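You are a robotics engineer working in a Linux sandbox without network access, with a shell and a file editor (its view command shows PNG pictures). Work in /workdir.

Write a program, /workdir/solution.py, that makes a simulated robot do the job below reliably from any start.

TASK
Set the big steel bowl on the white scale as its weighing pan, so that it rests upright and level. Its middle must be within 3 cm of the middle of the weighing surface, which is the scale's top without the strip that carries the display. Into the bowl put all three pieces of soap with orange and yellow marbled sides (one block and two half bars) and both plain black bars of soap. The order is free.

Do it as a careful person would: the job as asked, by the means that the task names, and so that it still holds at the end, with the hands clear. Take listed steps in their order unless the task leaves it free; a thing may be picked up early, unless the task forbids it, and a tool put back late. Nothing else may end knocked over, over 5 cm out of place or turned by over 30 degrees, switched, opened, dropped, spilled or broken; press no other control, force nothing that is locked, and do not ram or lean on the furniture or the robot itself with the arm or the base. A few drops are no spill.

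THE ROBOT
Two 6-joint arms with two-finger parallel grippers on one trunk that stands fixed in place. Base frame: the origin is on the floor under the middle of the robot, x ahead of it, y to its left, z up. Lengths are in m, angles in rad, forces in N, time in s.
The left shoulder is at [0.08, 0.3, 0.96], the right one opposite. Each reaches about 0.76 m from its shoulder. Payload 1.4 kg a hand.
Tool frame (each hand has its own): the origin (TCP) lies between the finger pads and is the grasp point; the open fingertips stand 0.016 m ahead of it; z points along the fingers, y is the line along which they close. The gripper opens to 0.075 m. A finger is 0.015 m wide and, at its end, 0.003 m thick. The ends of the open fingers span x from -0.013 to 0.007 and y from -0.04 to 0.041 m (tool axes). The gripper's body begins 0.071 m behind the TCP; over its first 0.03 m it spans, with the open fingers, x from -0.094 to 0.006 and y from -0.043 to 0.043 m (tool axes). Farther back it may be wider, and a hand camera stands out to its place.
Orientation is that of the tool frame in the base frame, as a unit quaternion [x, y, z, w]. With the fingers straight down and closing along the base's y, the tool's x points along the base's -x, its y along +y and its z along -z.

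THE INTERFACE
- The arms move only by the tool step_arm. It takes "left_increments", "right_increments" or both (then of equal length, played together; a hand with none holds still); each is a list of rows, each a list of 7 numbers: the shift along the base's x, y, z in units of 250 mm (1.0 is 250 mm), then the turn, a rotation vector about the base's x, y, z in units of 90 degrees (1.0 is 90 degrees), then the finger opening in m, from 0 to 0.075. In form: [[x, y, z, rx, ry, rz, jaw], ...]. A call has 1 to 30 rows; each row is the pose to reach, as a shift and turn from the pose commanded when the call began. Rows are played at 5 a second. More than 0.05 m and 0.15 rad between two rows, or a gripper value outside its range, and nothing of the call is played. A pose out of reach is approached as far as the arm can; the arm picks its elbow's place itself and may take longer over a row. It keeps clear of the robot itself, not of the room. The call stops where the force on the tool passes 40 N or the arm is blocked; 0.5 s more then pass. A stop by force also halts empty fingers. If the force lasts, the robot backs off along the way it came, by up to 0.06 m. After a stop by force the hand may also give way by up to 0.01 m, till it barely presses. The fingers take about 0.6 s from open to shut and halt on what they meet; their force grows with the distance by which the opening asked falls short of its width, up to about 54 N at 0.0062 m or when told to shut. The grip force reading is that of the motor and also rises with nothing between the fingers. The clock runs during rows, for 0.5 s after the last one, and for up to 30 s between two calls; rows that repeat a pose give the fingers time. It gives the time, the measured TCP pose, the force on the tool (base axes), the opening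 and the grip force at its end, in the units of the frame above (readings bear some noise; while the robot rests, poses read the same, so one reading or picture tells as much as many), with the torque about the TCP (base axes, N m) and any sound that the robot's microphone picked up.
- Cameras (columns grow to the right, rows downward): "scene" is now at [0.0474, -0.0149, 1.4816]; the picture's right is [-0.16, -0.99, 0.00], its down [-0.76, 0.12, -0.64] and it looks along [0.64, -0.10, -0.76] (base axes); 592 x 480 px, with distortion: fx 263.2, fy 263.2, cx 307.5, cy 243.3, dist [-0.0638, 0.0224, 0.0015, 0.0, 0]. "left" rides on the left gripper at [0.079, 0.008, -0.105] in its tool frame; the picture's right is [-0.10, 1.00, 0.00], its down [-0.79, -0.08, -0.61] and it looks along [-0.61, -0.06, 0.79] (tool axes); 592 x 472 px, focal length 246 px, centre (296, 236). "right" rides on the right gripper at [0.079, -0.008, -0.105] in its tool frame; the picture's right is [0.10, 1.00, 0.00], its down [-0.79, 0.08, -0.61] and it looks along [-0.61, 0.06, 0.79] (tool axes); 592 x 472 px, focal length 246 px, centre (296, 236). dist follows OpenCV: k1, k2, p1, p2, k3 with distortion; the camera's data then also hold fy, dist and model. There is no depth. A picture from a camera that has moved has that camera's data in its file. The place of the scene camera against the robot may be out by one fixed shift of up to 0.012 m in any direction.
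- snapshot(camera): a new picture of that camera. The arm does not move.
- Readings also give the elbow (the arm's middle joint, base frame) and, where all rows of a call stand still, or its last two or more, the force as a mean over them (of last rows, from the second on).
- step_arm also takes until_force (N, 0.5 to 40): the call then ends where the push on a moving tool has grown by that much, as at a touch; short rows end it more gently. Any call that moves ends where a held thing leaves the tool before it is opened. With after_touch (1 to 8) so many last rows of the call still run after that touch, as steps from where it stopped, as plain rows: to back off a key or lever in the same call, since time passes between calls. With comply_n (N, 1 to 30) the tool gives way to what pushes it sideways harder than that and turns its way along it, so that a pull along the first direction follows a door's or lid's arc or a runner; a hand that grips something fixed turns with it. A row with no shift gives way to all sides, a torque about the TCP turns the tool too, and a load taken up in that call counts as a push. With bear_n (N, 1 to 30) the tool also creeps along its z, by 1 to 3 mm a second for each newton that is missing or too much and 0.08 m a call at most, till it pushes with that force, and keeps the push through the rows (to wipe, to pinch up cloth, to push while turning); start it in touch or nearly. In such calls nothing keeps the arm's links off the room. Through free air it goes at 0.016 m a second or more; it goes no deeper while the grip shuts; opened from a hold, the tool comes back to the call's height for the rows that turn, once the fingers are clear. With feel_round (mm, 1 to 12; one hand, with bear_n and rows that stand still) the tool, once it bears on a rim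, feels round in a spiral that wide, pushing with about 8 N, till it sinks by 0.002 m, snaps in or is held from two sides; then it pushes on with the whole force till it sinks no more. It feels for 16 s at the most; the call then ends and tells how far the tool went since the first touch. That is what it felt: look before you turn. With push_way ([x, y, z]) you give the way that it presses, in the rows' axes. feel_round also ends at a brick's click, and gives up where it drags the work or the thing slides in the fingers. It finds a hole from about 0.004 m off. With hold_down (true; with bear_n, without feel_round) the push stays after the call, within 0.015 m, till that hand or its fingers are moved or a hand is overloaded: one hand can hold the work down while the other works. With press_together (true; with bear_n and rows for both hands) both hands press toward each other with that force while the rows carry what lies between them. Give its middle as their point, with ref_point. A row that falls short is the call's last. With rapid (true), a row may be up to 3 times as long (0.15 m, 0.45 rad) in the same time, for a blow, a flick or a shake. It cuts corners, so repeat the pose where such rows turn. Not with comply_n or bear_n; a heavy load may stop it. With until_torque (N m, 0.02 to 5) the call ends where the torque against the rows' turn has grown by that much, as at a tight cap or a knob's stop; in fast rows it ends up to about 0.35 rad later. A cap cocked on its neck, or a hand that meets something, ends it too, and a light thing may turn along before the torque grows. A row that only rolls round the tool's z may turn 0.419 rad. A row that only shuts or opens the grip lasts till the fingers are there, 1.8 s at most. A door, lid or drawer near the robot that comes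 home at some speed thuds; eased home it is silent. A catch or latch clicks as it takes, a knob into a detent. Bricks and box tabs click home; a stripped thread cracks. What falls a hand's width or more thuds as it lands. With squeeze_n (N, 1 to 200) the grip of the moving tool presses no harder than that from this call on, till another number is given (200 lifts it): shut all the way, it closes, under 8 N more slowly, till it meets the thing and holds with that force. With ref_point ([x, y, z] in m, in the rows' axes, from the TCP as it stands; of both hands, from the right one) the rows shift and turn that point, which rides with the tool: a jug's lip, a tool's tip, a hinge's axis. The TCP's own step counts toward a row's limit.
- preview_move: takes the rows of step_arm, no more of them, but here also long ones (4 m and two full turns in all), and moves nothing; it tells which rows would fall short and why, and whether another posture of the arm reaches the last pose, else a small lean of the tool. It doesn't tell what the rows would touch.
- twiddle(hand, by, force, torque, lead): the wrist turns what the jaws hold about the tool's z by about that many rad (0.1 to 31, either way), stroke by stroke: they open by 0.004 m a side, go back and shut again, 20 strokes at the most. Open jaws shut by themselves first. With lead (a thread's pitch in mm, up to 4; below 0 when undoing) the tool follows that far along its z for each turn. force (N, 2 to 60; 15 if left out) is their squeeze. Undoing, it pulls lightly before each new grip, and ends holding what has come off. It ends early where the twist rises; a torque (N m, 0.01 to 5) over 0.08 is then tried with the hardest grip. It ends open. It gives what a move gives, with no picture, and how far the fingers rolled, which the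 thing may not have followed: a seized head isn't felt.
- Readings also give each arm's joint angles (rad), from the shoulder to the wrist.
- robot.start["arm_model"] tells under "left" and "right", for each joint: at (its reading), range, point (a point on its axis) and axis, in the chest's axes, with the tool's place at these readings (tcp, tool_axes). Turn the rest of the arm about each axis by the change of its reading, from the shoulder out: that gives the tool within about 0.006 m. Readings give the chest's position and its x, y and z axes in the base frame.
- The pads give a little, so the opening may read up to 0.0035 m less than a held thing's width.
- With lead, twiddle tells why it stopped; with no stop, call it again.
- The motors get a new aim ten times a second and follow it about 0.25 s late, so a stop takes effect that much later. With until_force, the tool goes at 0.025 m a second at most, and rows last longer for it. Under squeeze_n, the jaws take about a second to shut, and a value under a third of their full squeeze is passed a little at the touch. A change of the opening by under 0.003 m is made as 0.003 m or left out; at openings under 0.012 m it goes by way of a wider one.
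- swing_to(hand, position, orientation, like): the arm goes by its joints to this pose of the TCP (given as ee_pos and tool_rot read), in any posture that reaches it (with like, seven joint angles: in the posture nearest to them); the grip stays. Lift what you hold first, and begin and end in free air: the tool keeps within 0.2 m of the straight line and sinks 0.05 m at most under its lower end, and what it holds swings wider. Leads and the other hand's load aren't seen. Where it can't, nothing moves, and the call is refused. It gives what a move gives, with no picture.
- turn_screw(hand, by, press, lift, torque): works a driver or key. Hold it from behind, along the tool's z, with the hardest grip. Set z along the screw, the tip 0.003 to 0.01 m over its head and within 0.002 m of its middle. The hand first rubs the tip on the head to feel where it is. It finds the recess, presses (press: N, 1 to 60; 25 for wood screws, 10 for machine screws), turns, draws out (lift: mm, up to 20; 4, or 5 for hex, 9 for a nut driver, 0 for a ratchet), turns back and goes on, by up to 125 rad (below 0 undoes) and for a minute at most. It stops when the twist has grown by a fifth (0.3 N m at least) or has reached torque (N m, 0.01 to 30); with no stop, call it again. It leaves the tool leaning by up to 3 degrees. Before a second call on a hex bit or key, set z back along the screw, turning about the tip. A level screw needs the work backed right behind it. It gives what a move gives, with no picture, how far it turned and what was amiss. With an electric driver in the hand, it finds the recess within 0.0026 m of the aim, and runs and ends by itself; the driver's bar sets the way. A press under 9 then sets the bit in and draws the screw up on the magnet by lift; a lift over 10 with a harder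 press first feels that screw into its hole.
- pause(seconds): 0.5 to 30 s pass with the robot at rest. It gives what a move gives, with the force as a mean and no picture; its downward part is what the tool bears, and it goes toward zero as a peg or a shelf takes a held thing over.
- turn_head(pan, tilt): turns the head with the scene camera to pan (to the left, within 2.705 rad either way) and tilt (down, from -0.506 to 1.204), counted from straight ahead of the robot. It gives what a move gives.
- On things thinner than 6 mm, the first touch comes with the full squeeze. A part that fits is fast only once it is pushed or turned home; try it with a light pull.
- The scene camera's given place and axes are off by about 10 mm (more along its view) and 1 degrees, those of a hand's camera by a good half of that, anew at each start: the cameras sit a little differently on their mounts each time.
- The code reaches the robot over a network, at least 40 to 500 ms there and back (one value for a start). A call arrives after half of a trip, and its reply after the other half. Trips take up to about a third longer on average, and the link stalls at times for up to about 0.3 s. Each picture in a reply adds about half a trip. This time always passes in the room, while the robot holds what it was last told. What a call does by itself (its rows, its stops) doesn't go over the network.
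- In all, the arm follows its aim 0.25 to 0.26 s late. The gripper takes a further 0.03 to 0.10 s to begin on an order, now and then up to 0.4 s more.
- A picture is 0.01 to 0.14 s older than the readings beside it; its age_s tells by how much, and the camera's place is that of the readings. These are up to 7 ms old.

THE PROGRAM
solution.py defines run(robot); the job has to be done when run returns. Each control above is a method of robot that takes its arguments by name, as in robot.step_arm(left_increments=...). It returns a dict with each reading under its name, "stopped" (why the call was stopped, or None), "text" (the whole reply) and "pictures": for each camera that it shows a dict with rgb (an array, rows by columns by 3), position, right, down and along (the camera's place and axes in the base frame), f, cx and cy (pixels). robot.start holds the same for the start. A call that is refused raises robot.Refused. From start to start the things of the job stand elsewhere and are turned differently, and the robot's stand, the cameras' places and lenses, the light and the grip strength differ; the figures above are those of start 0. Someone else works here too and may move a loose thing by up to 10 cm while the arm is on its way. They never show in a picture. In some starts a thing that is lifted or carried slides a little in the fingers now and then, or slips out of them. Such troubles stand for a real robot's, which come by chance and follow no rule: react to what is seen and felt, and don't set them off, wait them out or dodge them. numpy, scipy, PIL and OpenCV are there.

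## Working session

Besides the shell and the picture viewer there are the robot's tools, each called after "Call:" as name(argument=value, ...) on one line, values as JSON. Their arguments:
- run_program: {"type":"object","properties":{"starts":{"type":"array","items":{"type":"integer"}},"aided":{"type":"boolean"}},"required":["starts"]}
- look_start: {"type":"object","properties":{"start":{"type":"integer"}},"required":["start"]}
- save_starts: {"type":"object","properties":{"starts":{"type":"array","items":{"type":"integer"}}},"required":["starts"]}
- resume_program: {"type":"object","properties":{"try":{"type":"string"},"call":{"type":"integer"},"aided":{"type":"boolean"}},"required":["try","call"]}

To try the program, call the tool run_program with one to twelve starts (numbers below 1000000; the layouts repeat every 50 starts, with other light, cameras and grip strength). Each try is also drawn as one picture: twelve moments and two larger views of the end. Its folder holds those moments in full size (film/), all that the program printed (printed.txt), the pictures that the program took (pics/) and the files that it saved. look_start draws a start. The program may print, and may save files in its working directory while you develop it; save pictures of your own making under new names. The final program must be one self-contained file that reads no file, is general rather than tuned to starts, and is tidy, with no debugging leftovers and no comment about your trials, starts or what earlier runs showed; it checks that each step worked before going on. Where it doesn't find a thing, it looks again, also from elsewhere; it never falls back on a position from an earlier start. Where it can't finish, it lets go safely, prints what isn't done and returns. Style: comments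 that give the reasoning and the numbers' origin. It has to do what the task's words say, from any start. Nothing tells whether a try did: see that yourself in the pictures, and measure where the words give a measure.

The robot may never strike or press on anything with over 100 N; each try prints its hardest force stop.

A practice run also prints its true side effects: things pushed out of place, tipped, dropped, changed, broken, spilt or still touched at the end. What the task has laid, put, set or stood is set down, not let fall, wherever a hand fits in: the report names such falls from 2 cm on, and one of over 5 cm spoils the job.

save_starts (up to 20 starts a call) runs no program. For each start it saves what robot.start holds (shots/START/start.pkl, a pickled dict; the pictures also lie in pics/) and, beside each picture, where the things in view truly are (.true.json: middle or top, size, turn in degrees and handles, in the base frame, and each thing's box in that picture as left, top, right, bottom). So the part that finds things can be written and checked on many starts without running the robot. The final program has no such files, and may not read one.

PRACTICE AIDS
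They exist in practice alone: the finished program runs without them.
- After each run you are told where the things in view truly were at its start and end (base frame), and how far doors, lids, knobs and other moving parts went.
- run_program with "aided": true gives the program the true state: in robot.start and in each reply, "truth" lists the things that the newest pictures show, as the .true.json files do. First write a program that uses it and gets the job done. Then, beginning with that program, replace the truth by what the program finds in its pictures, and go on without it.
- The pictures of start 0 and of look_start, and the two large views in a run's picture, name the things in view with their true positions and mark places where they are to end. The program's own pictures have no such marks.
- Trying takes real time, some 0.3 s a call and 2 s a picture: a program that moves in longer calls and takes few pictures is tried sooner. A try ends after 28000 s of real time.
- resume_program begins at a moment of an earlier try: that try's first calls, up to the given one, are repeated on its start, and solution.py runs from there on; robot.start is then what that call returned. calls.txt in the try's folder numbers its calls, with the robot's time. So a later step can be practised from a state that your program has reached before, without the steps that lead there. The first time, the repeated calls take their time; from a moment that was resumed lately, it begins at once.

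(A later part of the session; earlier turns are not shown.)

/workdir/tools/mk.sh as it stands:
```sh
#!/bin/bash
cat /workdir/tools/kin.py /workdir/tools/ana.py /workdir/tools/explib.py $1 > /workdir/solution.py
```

View /workdir/view/a.png

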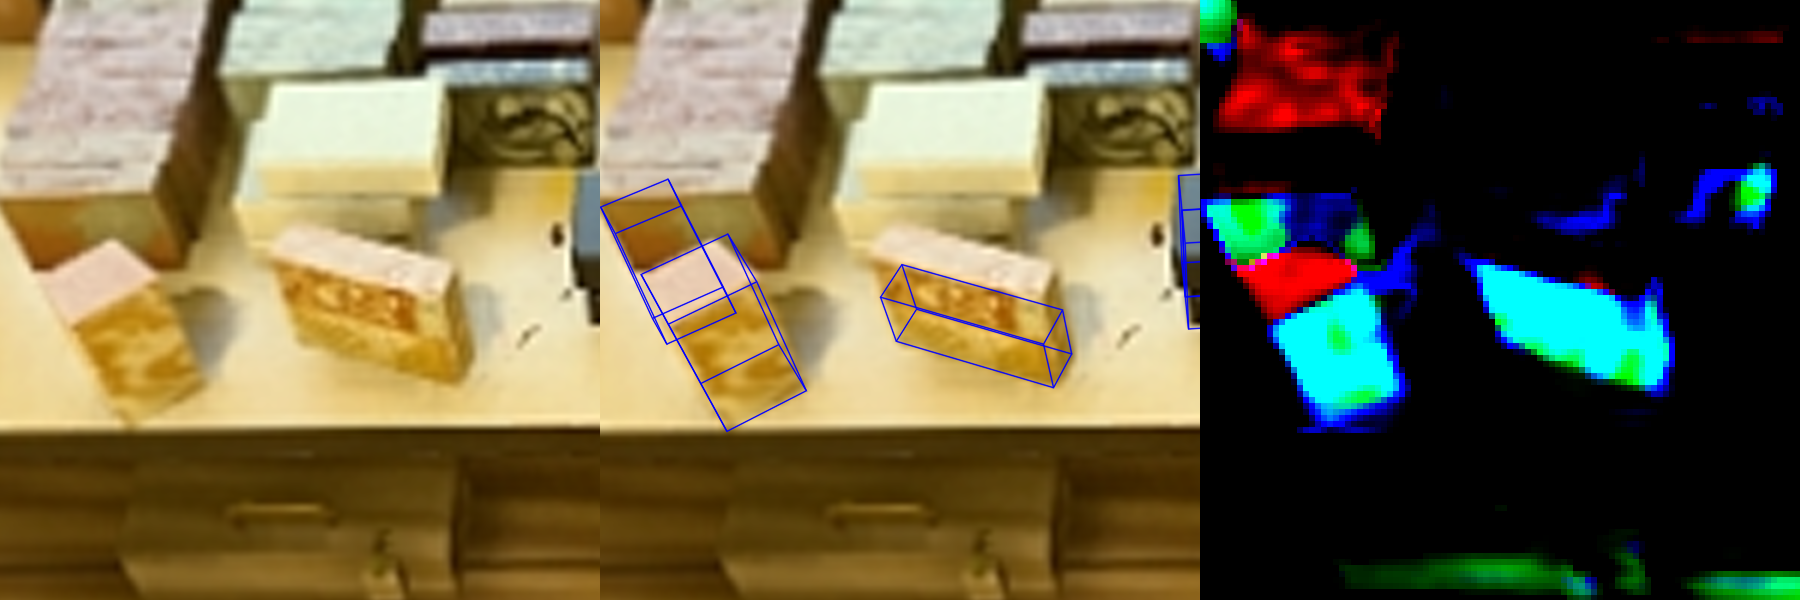

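```bash
cd /workdir && wc -l src/*.py && cat src/p2.py
```

```text
  192 src/p1.py
  453 src/p2.py
  378 src/p3.py
  324 src/p4.py
  381 src/p5.py
 1728 total
# --------------------------------------------------------------------------------- vision

def ramp(value, low, high):
    return np.clip((value - low) / (high - low), 0, 1)


class View:
    """A picture with its camera, its edges by direction, and what its colours could be."""
    WAYS = 12                                                 # edge directions, 15 degrees apart

    def __init__(self, picture, position=None, axes=None):
        given = np.array([picture[name] for name in ('right', 'down', 'along')]).T
        self.position = np.array(picture['position']) if position is None else position
        self.axes = given if axes is None else axes
        self.focal = np.array([picture['f'], picture.get('fy', picture['f'])])
        self.middle = np.array([picture['cx'], picture['cy']])
        rgb = np.ascontiguousarray(picture['rgb'], np.float32) / 255
        if 'dist' in picture:
            lens = np.vstack([np.c_[np.diag(self.focal), self.middle], UP])
            rgb = cv2.undistort(rgb, lens, np.array(picture['dist'], float))
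        self.rgb = rgb
        self.seen = np.pad(np.ones(np.subtract(rgb.shape[:2], 6), np.float32), 3)
        self.edges = {0: self.find_edges()}
        self.colours = {}

    def find_edges(self):
        # The square root lifts the faint edges of the black bars.
        smooth = cv2.GaussianBlur(np.sqrt(self.rgb + 0.004), (0, 0), 0.7)
        gx, gy = (cv2.Sobel(smooth, cv2.CV_32F, *order) / 8 for order in ((1, 0), (0, 1)))
        xx, xy, yy = (cv2.GaussianBlur(product.sum(2), (0, 0), 0.5) for product in (gx * gx, gx * gy, gy * gy))
        # Dividing by the strongest response nearby makes faint and strong edges count alike
        # and keeps their crests sharp; 0.012 is what the grain of a picture gives.
        norm = 0.55 * cv2.dilate(np.sqrt(xx + yy), np.ones((5, 5))) + 0.012 * 0.55
        ways = np.arange(self.WAYS) * 2 * np.pi / self.WAYS
        return np.array([np.sqrt(np.maximum(0, (xx - yy) * np.cos(way) + 2 * xy * np.sin(way) - 0.7 * (xx + yy)))
                         / norm for way in ways], np.float32)

    def judge_colours(self, bench_points):
        """Rate each pixel as marbled, black or white, against the bare bench in this very light."""
        rgb = cv2.GaussianBlur(self.rgb, (0, 0), 0.7) + 0.03
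        red, green, blue = np.log(rgb).transpose(2, 0, 1)
        pixels = self.pixels(bench_points[None])
        usable = self.at(self.seen, pixels) > 0.5
        if usable.sum() < 20:
            pixels, usable = self.middle * RANDOM.uniform(0, 2, (1, 500, 2)), np.ones((1, 500), bool)
        warm, bright = red - blue, red - np.percentile(self.at(red, pixels)[usable], 60)
        warmer = warm - np.clip(np.median(self.at(warm, pixels)[usable]), 0.3, 0.8)
        pink = red - green - 0.27 * warm                       # the same for the bench in sun and shade
        pink -= np.clip(np.median(self.at(pink, pixels)[usable]), 0, 0.03)
        swirls = np.sqrt(cv2.GaussianBlur(np.square(green - cv2.medianBlur(green, 5)), (0, 0), 1.5))
        self.colours = {
            # Shadows on the bench and the clay bars are as deep an orange as the marbling, but darker.
            'marbled': ramp(warmer + 0.8 * np.minimum(bright, 0), 0.08, 0.32) * ramp(bright, -0.7, -0.45),
            # A marbled face that looks up is as pale as the bench, but has swirls: 0.04 against 0.01.
            'swirled': ramp(swirls, 0.018, 0.033) * ramp(warmer, -0.05, 0.1) * ramp(bright, -0.55, -0.35),
            # The crust on one face is pink, and turns brown in the shade.
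            'crust': np.maximum(
                ramp(pink, 0.025, 0.06) * ramp(bright + pink, -0.3, -0.15) * ramp(warmer - 4 * pink, -0.03, -0.18),
                ramp(pink, 0.05, 0.09) * ramp(bright, -0.7, -0.5) * ramp(warm, 1.6, 1.35)),
            # The black bars' tops shine blue-grey; their sides are very dark and tinted by the bench.
            'black': np.maximum(ramp(warm, 0.3, 0.1) * ramp(bright, -0.25, -0.55),
                                ramp(red - green, 0.45, 0.33) * ramp(bright, -0.95, -1.25)),
            'dark': ramp(bright, -0.35, -0.75),
            'white': ramp(abs(warm), 0.22, 0.1) * ramp(bright, -0.3, -0.1)}

    def squaring_turn(self, doubt):
        """The turn that squares the camera with the room, to about half a degree.

        The long lines in sight (bench, stock, walls, window) mostly run along the base's axes, so
        the plane through the camera and such a line holds one of these axes.
        """
        lines = cv2.createLineSegmentDetector().detect((255 * np.sqrt(self.rgb.mean(2))).astype(np.uint8))[0]
        ends = np.zeros((1, 2, 2)) if lines is None else lines.reshape(-1, 2, 2)
        ends = ends[(self.at(self.seen, ends).min(1) > 0.5) & (length(ends[:, 0] - ends[:, 1]) > 12)]
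        sizes = length(ends[:, 0] - ends[:, 1])
        rays = vector(*np.moveaxis((ends - self.middle) / self.focal, -1, 0), 1) @ self.axes.T
        normals = np.cross(rays[:, 0], rays[:, 1])
        normals /= length(normals)[:, None]

        def cost(tolerance):
            def rate(turns):
                off = abs(normals @ np.swapaxes(rotation(turns), 1, 2)).min(2) / np.hypot(tolerance, 0.35 / sizes)
                return 0.004 * np.square(turns / doubt).sum(1) - weighted(np.exp(-off ** 2 / 2), np.minimum(sizes, 120))
            return rate

        seeds = [minimise(cost(tolerance), np.zeros(3), 1.5 * doubt, 7, 300)[0] for tolerance in (0.03, 0.015, 0.008)]
        return min((minimise(cost(0.004), seed, [0.012] * 3, 8, 150) for seed in seeds), key=lambda fit: fit[1])[0]

    def pixels(self, points):
        local = (points - self.position) @ self.axes
        return local[..., :2] / np.maximum(local[..., 2:], 0.01) * self.focal + self.middle

    @staticmethod
    def at(image, pixels):
        return cv2.remap(image.astype(np.float32, copy=False), pixels.astype(np.float32), None, cv2.INTER_LINEAR)

    def outline(self, points, margin):
        """A mask of the pixels that a convex body covers."""
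        mask = np.zeros(self.seen.shape, np.uint8)
        cv2.fillConvexPoly(mask, cv2.convexHull(np.round(self.pixels(points)).astype(np.int32)), 1)
        return cv2.dilate(mask, np.ones((2 * margin + 1,) * 2, np.uint8)) > 0

    def hide(self, points, margin):
        self.seen[self.outline(points, margin)] = 0

    def without(self, boxes):
        rest = copy.copy(self)
        rest.seen = self.seen.copy()
        for box in boxes:
            rest.hide(box.corners(), 1)
        return rest

    def change(self, earlier, points):
        """The shares of a body's outline that an earlier view from the same place shows as different, and as alike."""
        differs = abs(cv2.GaussianBlur(self.rgb - earlier.rgb, (0, 0), 1.2)).max(2) > 0.1
        return weighted((earlier.seen * [differs, ~differs]).reshape(2, -1), self.outline(points, 0).ravel())

    def along(self, first, second, blur):
        """Edge strength along short pieces of line, and whether each piece is in sight."""
        if blur not in self.edges:
            widen = np.ones((2 * blur - 1,) * 2, np.uint8)
            self.edges[blur] = np.array([cv2.GaussianBlur(cv2.dilate(way, widen), (0, 0), blur)
                                         for way in self.edges[0]])
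        first, second = self.pixels(first), self.pixels(second)
        step, pixels = second - first, (first + second) / 2
        way = np.round(np.arctan2(step[..., 0], -step[..., 1]) * self.WAYS / np.pi) % self.WAYS
        seen = self.at(self.seen, pixels)
        rows, columns = self.seen.shape
        pixels[..., 1] += way * rows
        return self.at(self.edges[blur].reshape(-1, columns), pixels) * seen, seen


def weighted(values, weights, doubt=0.0):
    """Weighted mean; doubt adds weight that counts as zero, so a sliver in sight proves little."""
    return (values * weights).sum(-1) / (weights.sum(-1) + doubt + 1e-12)


def unit_box():
    """Pieces of the edges and points of the faces of a unit cube, with the faces they belong to."""
    normals = np.vstack([np.eye(3), -np.eye(3)])
    edges, faces = [], []
    for a, b in itertools.combinations(range(6), 2):
        way = abs(np.cross(normals[a], normals[b]))
        if way.any():
            edges += [((normals[a] + normals[b]) / 2 + t * way, way, a, b) for t in np.linspace(-0.38, 0.38, 8)]
    for a, s, t in itertools.product(range(6), (-0.3, 0, 0.3), (-0.3, 0, 0.3)):
        faces.append((normals[a] / 2 + s * normals[(a + 1) % 3] + t * normals[(a + 2) % 3], a))
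    return [normals] + [np.array(column) for rows in (edges, faces) for column in zip(*rows)]


NORMALS, EDGE_AT, EDGE_WAY, EDGE_FACE_A, EDGE_FACE_B, FACE_AT, FACE_OF = unit_box()


def colour_of(box):
    return box.kind.split()[0]


def face_colours(view, box, centre, axes):
    """For points on the faces of a box at each of these poses: how well the colour fits there, and
    what share of the box's picture the point stands for (none if it is hidden)."""
    eye = np.einsum('ni,nij->nj', view.position - centre, axes)
    area = np.maximum(eye @ NORMALS.T - np.tile(box.size, 2) / 2, 1e-9)[:, FACE_OF] / box.size[FACE_OF % 3]
    pixels = view.pixels(placed(FACE_AT * box.size, centre, axes))
    fitting = view.at(view.colours[colour_of(box)], pixels)
    if colour_of(box) == 'marbled':                            # the crust is the block's end, a half bar's narrow side
        crusted = FACE_OF % 3 == np.argsort(box.size)[2 if box.kind == 'marbled block' else 1]
        fitting = np.max([fitting, view.at(view.colours['crust'], pixels) * np.where(crusted, 0.9, 0.2),
                          view.at(view.colours['swirled'], pixels) * 0.8 * (~crusted & (FACE_OF == 2))], 0)
    return fitting, area / area.sum(1, keepdims=True) * view.at(view.seen, pixels)


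def box_score(view, box, centre, axes, blur):
    """How well a box fits at each of these poses: its edges, and its colour inside but not just around it."""
    eye = np.einsum('ni,nij->nj', view.position - centre, axes)
    facing = eye @ NORMALS.T > np.tile(box.size, 2) / 2
    a, b = facing[:, EDGE_FACE_A], facing[:, EDGE_FACE_B]
    share = (EDGE_WAY @ box.size) * np.sqrt(1.01 - np.square(eye / length(eye)[:, None] @ EDGE_WAY.T))
    ends = [placed((EDGE_AT + end * EDGE_WAY) * box.size, centre, axes) for end in (-0.02, 0.02)]
    strength, seen = view.along(*ends, blur)
    edges = weighted(strength, share * (a | b) * seen, 0.1 * (share * (a | b)).sum(1))
    pixels = view.pixels(placed(EDGE_AT * (box.size + 0.012), centre, axes))
    around = weighted(view.at(view.colours[colour_of(box)], pixels), share * (a ^ b) * view.at(view.seen, pixels))
    return edges + 0.5 * (weighted(*face_colours(view, box, centre, axes), 0.1) - around)


def stack_score(view, box, below, centre, axes, blur):
    """The same for a box that lies on its like, of height below. The seam between them hardly shows."""
    score = box_score(view, box, centre, axes, blur)
    if below < 0.01:
        return score
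    stack = Box(box.kind, box.centre, box.axes, box.size + below * UP)
    return (score + box_score(view, stack, centre - below / 2 * axes[..., 2], axes, blur)) / 2


def rim_score(view, centre, axes, blur):
    """How well the two circles of the bowl's lip fit, for each pose of the rim's middle."""
    angle = np.linspace(0, 2 * np.pi, 90, endpoint=False)[:, None]
    radius, height = np.array([RIM_OUTER, RIM_INNER]), np.array([0, -0.0015])
    ends = [placed(vector(radius * np.cos(angle + end), radius * np.sin(angle + end), height).reshape(-1, 3),
                   centre, axes) for end in (-0.01, 0.01)]
    strength, seen = view.along(*ends, blur)
    near = np.sqrt(length(view.pixels(ends[0]) - view.pixels(ends[1])))     # the near part tells more
    return weighted(strength, seen * near, doubt=15)


def in_batches(score, samples):
    return np.concatenate([score(samples[at:at + 2000]) for at in range(0, len(samples), 2000)])


def bench_grid(front, depth, step):
    """Places on the bench from its front edge back, over the width that the arms can reach."""
    x, y = np.mgrid[front:front + depth:step, -0.75:0.8:step]
    return vector(x, y, BENCH).reshape(-1, 3)


def find_front(view):
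    """The x of the bench's front edge: the long line with the lit top behind it and shade before."""
    x, y = np.meshgrid(np.arange(0.25, 0.7, 0.002), np.arange(-0.45, 0.55, 0.01), indexing='ij')
    strength, seen = view.along(vector(x, y - 0.002, BENCH), vector(x, y + 0.002, BENCH), 1)
    top, side = (view.at(view.rgb[..., 1], view.pixels(vector(x + step, y, BENCH))) for step in (0.008, -0.008))
    score = weighted(strength * (top - side), seen, doubt=20)
    return x[score.argmax(), 0] if score.max() > 0.04 else None


def refine_box(view, box, spread=0.004, blur=0):
    """Slide and turn a box on its support till it fits best; gives the box and its score."""
    def cost(samples):
        return -box_score(view, box, box.centre + vector(*samples.T[:2], 0), about(2, samples[:, 2]) @ box.axes, blur)
    best, lowest = minimise(cost, np.zeros(3), [spread, spread, 0.008 / box.size[:2].max()], 8, 100)
    return box.moved(vector(*best[:2], 0), best[2]), -lowest


def search_box(view, box, places, tries, blur=0):
    """The best fits of a standing box on one of these places, turned in any way."""
    names = ('marbled', 'swirled') + ('crust',) * bool(blur) if colour_of(box) == 'marbled' else (colour_of(box),)
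    patch = cv2.blur(np.max([view.colours[name] for name in names] + [1 - view.seen], 0), (7, 7))
    places = places[view.at(patch, view.pixels(places[:, None] + box.centre))[:, 0] > 0.3]
    if not len(places):
        return []
    yaws = np.arange(24 if box.leans else 12) * np.pi / 12
    samples = np.c_[np.repeat(places, len(yaws), 0), np.tile(yaws, len(places))]
    scores = in_batches(lambda some: box_score(view, box, some[:, :3] + box.centre, about(2, some[:, 3]) @ box.axes,
                                               2 * blur or 1), samples)
    found = []
    while len(found) < tries and scores.max() > 0:
        best = samples[scores.argmax()]
        found.append(refine_box(view, box.moved(best[:3], best[3]), blur=blur))
        scores[length(samples[:, :3] - best[:3]) < 0.03] = 0
    return found


PLATE = standing('white plate', [*SCALE[:2], 0.002])           # of the scale only its top shows


def refine_scale(view, scale):
    plate, score = refine_box(view, Box(PLATE.kind, scale.centre + UP * SCALE[2] / 2, scale.axes, PLATE.size), 0.007)
    return Box('scale', plate.centre - UP * SCALE[2] / 2, plate.axes, SCALE), score


def find_scale(view, front):
    """The scale, with its x axis towards the display; None if it isn't in sight."""
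    found = search_box(view, PLATE, bench_grid(front + 0.07, 0.2, 0.008) + UP * (SCALE[2] - 0.001), 8)
    plate, score = max(found, key=lambda fit: fit[1], default=(None, 0))
    if score < 0.6:
        return None
    # The display and its key darken one end of the top more than the maker's name does the other.
    x, y = np.mgrid[0.07:0.1:0.002, -0.07:0.07:0.002]
    ends = [view.at(view.rgb[..., 0], view.pixels(placed(vector(way * x, y, 0), plate.centre, plate.axes)))
            for way in (1, -1)]
    reverse = np.argmax([np.mean(np.percentile(end, 80) - end) for end in ends])
    return Box('scale', plate.centre - UP * SCALE[2] / 2, plate.axes @ about(2, np.pi * reverse), SCALE)


def refine_bowl(view, room, bowl, spread=0.004):
    def cost(places):
        bowls = room.bowl_at(places)
        return -rim_score(view, bowls.rim, bowls.axes, 0)
    best, lowest = minimise(cost, bowl.foot[:2], [spread] * 2, 6, 100)
    return room.bowl_at(best), -lowest


def find_bowl(view, room):
    """The bowl, standing on the bench or the scale; None if it isn't in sight."""
    places = bench_grid(room.front, 0.36, 0.006)[:, :2]
    angle = np.linspace(-2, 2, 16)
    wall = vector(0.105 * np.cos(angle), 0.105 * np.sin(angle), 0)

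    def score(some):
        # The wall mirrors the dim room, which tells the bowl from other round things.
        bowls = room.bowl_at(some)
        dark = view.at(view.colours['dark'], view.pixels(bowls.rim[:, None] + wall)).mean(1)
        return rim_score(view, bowls.rim, bowls.axes, 1) + 0.15 * dark

    bowl, fit = refine_bowl(view, room, room.bowl_at(places[in_batches(score, places).argmax()]))
    return bowl if fit > 0.25 else None


def range_error(view, room, bowl=None):
    """The camera's error along its view, which may be 7 cm: roughly from how large the scale
    looks, or finely from the scale and the bowl together."""
    position, sight = view.position, (room.pan - view.position) / length(room.pan - view.position)
    shifts = np.linspace(-1, 1, 15) * (0.035 if bowl else 0.098)
    scores = []
    for shift in shifts:
        view.position = position + shift * sight
        scores.append(0.5 * refine_scale(view, room.scale)[1] - 5 * shift ** 2
                      + (refine_bowl(view, room, bowl, 0.008)[1] if bowl else 0))
    view.position = position
    return shifts[np.convolve(scores, (1, 2, 1), 'same').argmax()] * sight


def resting_ways(kind, may_lean):
    """How a piece may rest, alone or stacked on its like: the box that shows, the count, and a
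    discount on its score for the ways that it would seldom come to."""
    long, wide, thin = SOAP[kind]
    flat, on_edge, upright = (long, wide, thin), (long, thin, wide), (wide, thin, long)
    level = {'marbled block': [(upright, 1, 0), (flat, 1, 0.03), (on_edge, 1, 0.05)],
             'marbled half bar': [(on_edge, 2, 0), (on_edge, 1, 0), (flat, 1, 0.02), (upright, 1, 0.15)],
             'black bar': [(flat, 2, 0), (flat, 1, 0), (on_edge, 1, 0.05), (upright, 1, 0.1)]}[kind]
    ways = [(standing(kind, np.multiply(size, (1, 1, count))), count, discount) for size, count, discount in level]
    if may_lean:                                               # on a neighbour, with an end or a long side
        tips = [(0, 0.38, 0), (0, 0.78, 0), (0, 1.18, 0), (0.5, 0, 0)]
        ways += [(standing(kind, size, tipped), 1, 0.08) for size in (flat, on_edge) for tipped in tips]
    return ways


def credit(view, box, room):
    """What speaks for or against a fit besides its score, from where all the pieces last were seen.

    Clay and charcoal bars in the stock come near the wanted soap in colour and score up to 0.67.
    But a piece either lies where one did before, or it has brought its colour with it.
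    """
    pose, corners = (box.centre[None], box.axes[None]), box.corners()
    now, shown = face_colours(view, box, *pose)
    if shown.sum() < 0.4 or weighted(now, shown, 0.1)[0] < 0.3 or room.bowl.outside(corners).min() < -0.008:
        return -1
    if any(piece.kind == box.kind and piece.gap(box.centre) < 0.005 for piece in room.settled):
        return 0.05
    if room.background is None:
        return -1.5 * np.clip(box.centre[0] - room.front - STOCK_FROM, 0, 0.1)
    if min(length(box.centre - place) for place in [room.bowl.foot] + [piece.centre for piece in room.settled]) > 0.25:
        return -1                                              # farther than it could tumble or be moved
    # Among the stock there has to be a change, and not only where a piece stood before and hid the stock.
    different, alike = room.view.change(room.background, corners)
    if different < (0.08 + 0.3 * alike if room.stock_gap(corners).min() < -0.01 else 0.15 * alike - 0.05):
        return -1
    before, bare = face_colours(room.background, box, *pose)
    brought = ((now - 2 * before) * np.minimum(shown, bare)).sum()
    if room.stock_gap(box.centre) < -0.005 and brought < 0.12:  # a piece hardly gets in there, so it must be plain
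        return -1
    return brought * (0.15 if brought > 0 else 0.6) - 0.06 * ramp(room.stock_gap(corners).min(), -0.005, -0.02)


def unstacked(box, count):
    """The pieces of a stack of this many."""
    heights = box.size[2] * ((np.arange(count) + 0.5) / count - 0.5)
    return [Box(box.kind, box.centre + height * UP, box.axes, box.size / (1, 1, count)) for height in heights]


def explain(view, room, missing, may_lean):
    """The set of boxes that best explains the picture, with no more of a kind than are missing."""
    places = bench_grid(room.front + 0.005, 0.26, 0.006)
    places[:, 2] = room.level_at(places)
    in_strip = places[:, 0] < room.front + STOCK_FROM
    fits = []
    for kind, part in itertools.product(missing, (in_strip, ~in_strip)):
        found = [(box, score - discount, count) for way, count, discount in resting_ways(kind, may_lean)
                 if count <= missing[kind] for box, score in search_box(view, way, places[part], 2 if way.leans else 4)]
        for box, score, count in found:
            # A true stack fits better than any single piece in its place; two that lie side by side don't.
            if count == 1 or not any(rival > score and box.gap(single.centre) < 0.005 for single, rival, _ in found):
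                worth = (score + credit(view, box, room) - 0.52) * count                     # true fits: 0.55 to 1.1
                if worth > 0:
                    fits.append((worth, count, box, view.outline(box.corners(), 0)))
    fits = sorted(fits, key=lambda fit: -fit[0])[:40]
    clash = [[(a[3] & b[3]).sum() > 0.35 * min(a[3].sum(), b[3].sum()) or a[2].gap(b[2].centre) < 0.005
              for a in fits] for b in fits]

    def best_set(chosen, left):
        options = [(sum(fits[i][0] for i in chosen), chosen)]
        for i in range(chosen[-1] + 1 if chosen else 0, len(fits)):
            _, count, box, _ = fits[i]
            if count <= left[box.kind] and not any(clash[i][j] for j in chosen):
                options.append(best_set(chosen + [i], left - Counter({box.kind: count})))
        return max(options)

    return [piece for i in best_set([], missing)[1] for piece in unstacked(fits[i][2], fits[i][1])]


def find_pieces(view, room, missing):
    """The missing pieces that show. Those not in their old places may lean, or be half hidden by the others."""
    # The bowl mirrors the soap, and the bench's edge would pass for the edge of a piece.
    view = view.without([Box('edge', (room.front, 0, BENCH), np.eye(3), (0.004, 1, 0))])
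    view.hide(room.bowl.skin(), 2)
    found = [piece for piece in explain(view, room, missing, False) if not room.strayed(piece)]
    more = explain(view.without(found), room, missing - Counter(piece.kind for piece in found), True)
    return found + [piece for piece in more if all(other.gap(piece.centre) > 0.005 for other in found)]


def other_ways(piece, room):
    """How a piece that was seen from afar may truly lie, each way with a discount on its score."""
    if piece.bottom > room.level_at(piece.centre) + 0.005:
        return [(piece, 0)]
    # The two short sides are easily mixed up, most of all on an upright piece.
    upright = piece.size[2] == piece.size.max()
    size = piece.size[[1, 0, 2] if upright else [0, 2, 1]]
    swapped = Box(piece.kind, piece.centre + UP * (size[2] - piece.size[2]) / 2, piece.axes, size)
    return [(piece, 0), (swapped, 0 if upright else 0.06)]


def fit_two_views(views, box):
    """Fit a box to two views from a hand, which may be some mm off against each other. Its lowest
    corner keeps its height, and a level box stays level. Gives it as the last view has it, and its score."""
    doubt = np.array([0.012, 0.012, 0.004, 0.25, 0.25, 0.2, 0.004, 0.004, 0.003])

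    def unpack(samples):
        axes = rotation(samples[..., 3:6] * (box.leans, box.leans, 1)) @ box.axes
        return vector(*box.centre[:2], box.bottom + abs(axes[..., 2, :]) @ box.size / 2) + samples[..., :3], axes

    def cost(blur):
        def rate(samples):
            centres, axes = unpack(samples)
            scores = (box_score(view, box, centres + shift, axes, blur)
                      for view, shift in zip(views, (samples[:, 6:], 0)))
            return 0.008 * np.square(samples / doubt).sum(1) - sum(scores) / 2
        return rate

    best = np.zeros(9)
    for blur, spread in ((4, 0.8), (2, 0.5), (0, 0.25)):
        best, lowest = minimise(cost(blur), best, spread * doubt, 10, 300)
    return Box(box.kind, *unpack(best), box.size), -lowest


def fit_fallen(views, piece, room):
    """How a piece that was seen from afar, and may have fallen in any way, lies in two close views.
    Gives the box, its score, and how far it shows from where the head's view has it."""
    x, y = np.mgrid[-0.03:0.031:0.006, -0.03:0.031:0.006].reshape(2, -1)
    others, sight = room.without(piece), piece.centre - room.view.position
    places = []
    for level in {BENCH, *(other.top for other in others.pieces)}:       # the head's view tells the height poorly
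        some = piece.centre + sight * (level - piece.bottom) / sight[2] + vector(x, y, 0)
        places += [place for place in vector(*some.T[:2], others.level_at(some, level)) if place[2] >= level]
    ways = [(piece, 0.08 * piece.leans)]
    for view in views:
        found = [(score - discount, box, discount) for way, count, discount in resting_ways(piece.kind, True)
                 if count == 1 for box, score in search_box(view, way, np.array(places), 2, blur=2)]
        ways += [fit[1:] for fit in sorted(found, key=lambda fit: -fit[0])[:6]]
    fits = []
    for way, discount in ways:
        box, score = fit_two_views(views, way)
        afar, agreed = refine_box(room.view, box.moved((way.bottom - box.bottom) * UP), 0.005)
        fits.append((score + 0.3 * agreed - discount - others.unlikely(afar), afar, score, box.centre - afar.centre))
    return max(fits, key=lambda fit: fit[0])[1:]
```

```bash
cd /workdir && cat tools/first.py && cat /tmp/ed.py && cat mk.sh && ls
```

```text
# usage: first.py RUNGLOB... : scores of the stack, the single and the stock's best fit in each first survey
exec(open('/workdir/tools/lib.py').read())
from multiprocessing import Pool
def prep(d,k=0):
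    S=[e for e in log(d) if e['what']=='survey' and 'label' not in e]
    e=S[k];r=e['room'];r.background=None;r.settled=[];j=object.__new__(Job);j.room=r
    v=r.view=j.judged(view_of(e));return e,r,v
def one(d):
    try:e,r,v=prep(d)
    except Exception as x:return None
    view=v.without([Box('edge',(r.front,0,BENCH),np.eye(3),(0.004,1,0))]);view.hide(r.bowl.skin(),2)
    out=[]
    for kind,at in(('marbled half bar',(-.066,.29)),('black bar',(-.024,.144))):
        x,y=np.mgrid[-.036:.05:.006,-.018:.019:.006].reshape(2,-1);pl=vector(x+at[0]+r.pan[0],y+at[1]+r.pan[1],BENCH)
        F=[(s-dis,c,b) for w,c,dis in resting_ways(kind,False) for b,s in search_box(view,w,pl,3)]
        st=max([f for f in F if f[1]==2],key=lambda f:f[0]);si=max([f for f in F if f[1]==1 and st[2].gap(f[2].centre)<.005],key=lambda f:f[0],default=(0,))
        out+=[st[0],si[0]]
    x,y=np.mgrid[-.04:.05:.006,.39:.5:.006].reshape(2,-1);pl=vector(x+r.pan[0],y+r.pan[1],BENCH)
    F=[(s-dis,b) for k in('marbled half bar','marbled block') for w,c,dis in resting_ways(k,False) for b,s in search_box(view,w,pl,3) if r.stock_gap(b.corners()).min()<-.01]
    out.append(max([f[0] for f in F],default=0))
    return d[-12:],out
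if __name__=='__main__':
    cv2.setNumThreads(1)
    with Pool(2) as p:R=[x for x in p.map(one,[d for g in sys.argv[1:] for d in sorted(glob.glob('/workdir/runs/'+g))],1) if x]
    A=np.array([r[1] for r in R]);print(len(R))
    for n,c in(('half stack',A[:,0]),('half stack-single',A[:,0]-A[:,1]),('black stack',A[:,2]),('black stack-single',A[:,2]-A[:,3]),('clay',A[:,4])):print(n,np.percentile(c,[0,2,10,50,90,100]))
    for r in sorted(R,key=lambda r:min(r[1][0]-r[1][1],r[1][2]-r[1][3]))[:12]:print(r[0],np.array(r[1]))
def sub(f,a,b):
    f='/workdir/'+f;s=open(f).read();assert s.count(a)==1,(f,a,s.count(a));open(f,'w').write(s.replace(a,b))
def between(f,a,b,new):
    f='/workdir/'+f;s=open(f).read();assert s.count(a)==1,(f,a,s.count(a));i=s.index(a);j=s.index(b,i) if b else len(s);open(f,'w').write(s[:i]+new+s[j:])
#!/bin/bash
cd /workdir; if [ "$1" = final ]; then cat src/p[1-5].py > solution.py; else cat src/p[1-5].py dev/harness.py > solution.py; fi; python -c "import ast;ast.parse(open('solution.py').read())" && wc -l solution.py
dev
exp
mk.sh
pics
runs
shots
solution.py
src
start0
tools
view
```

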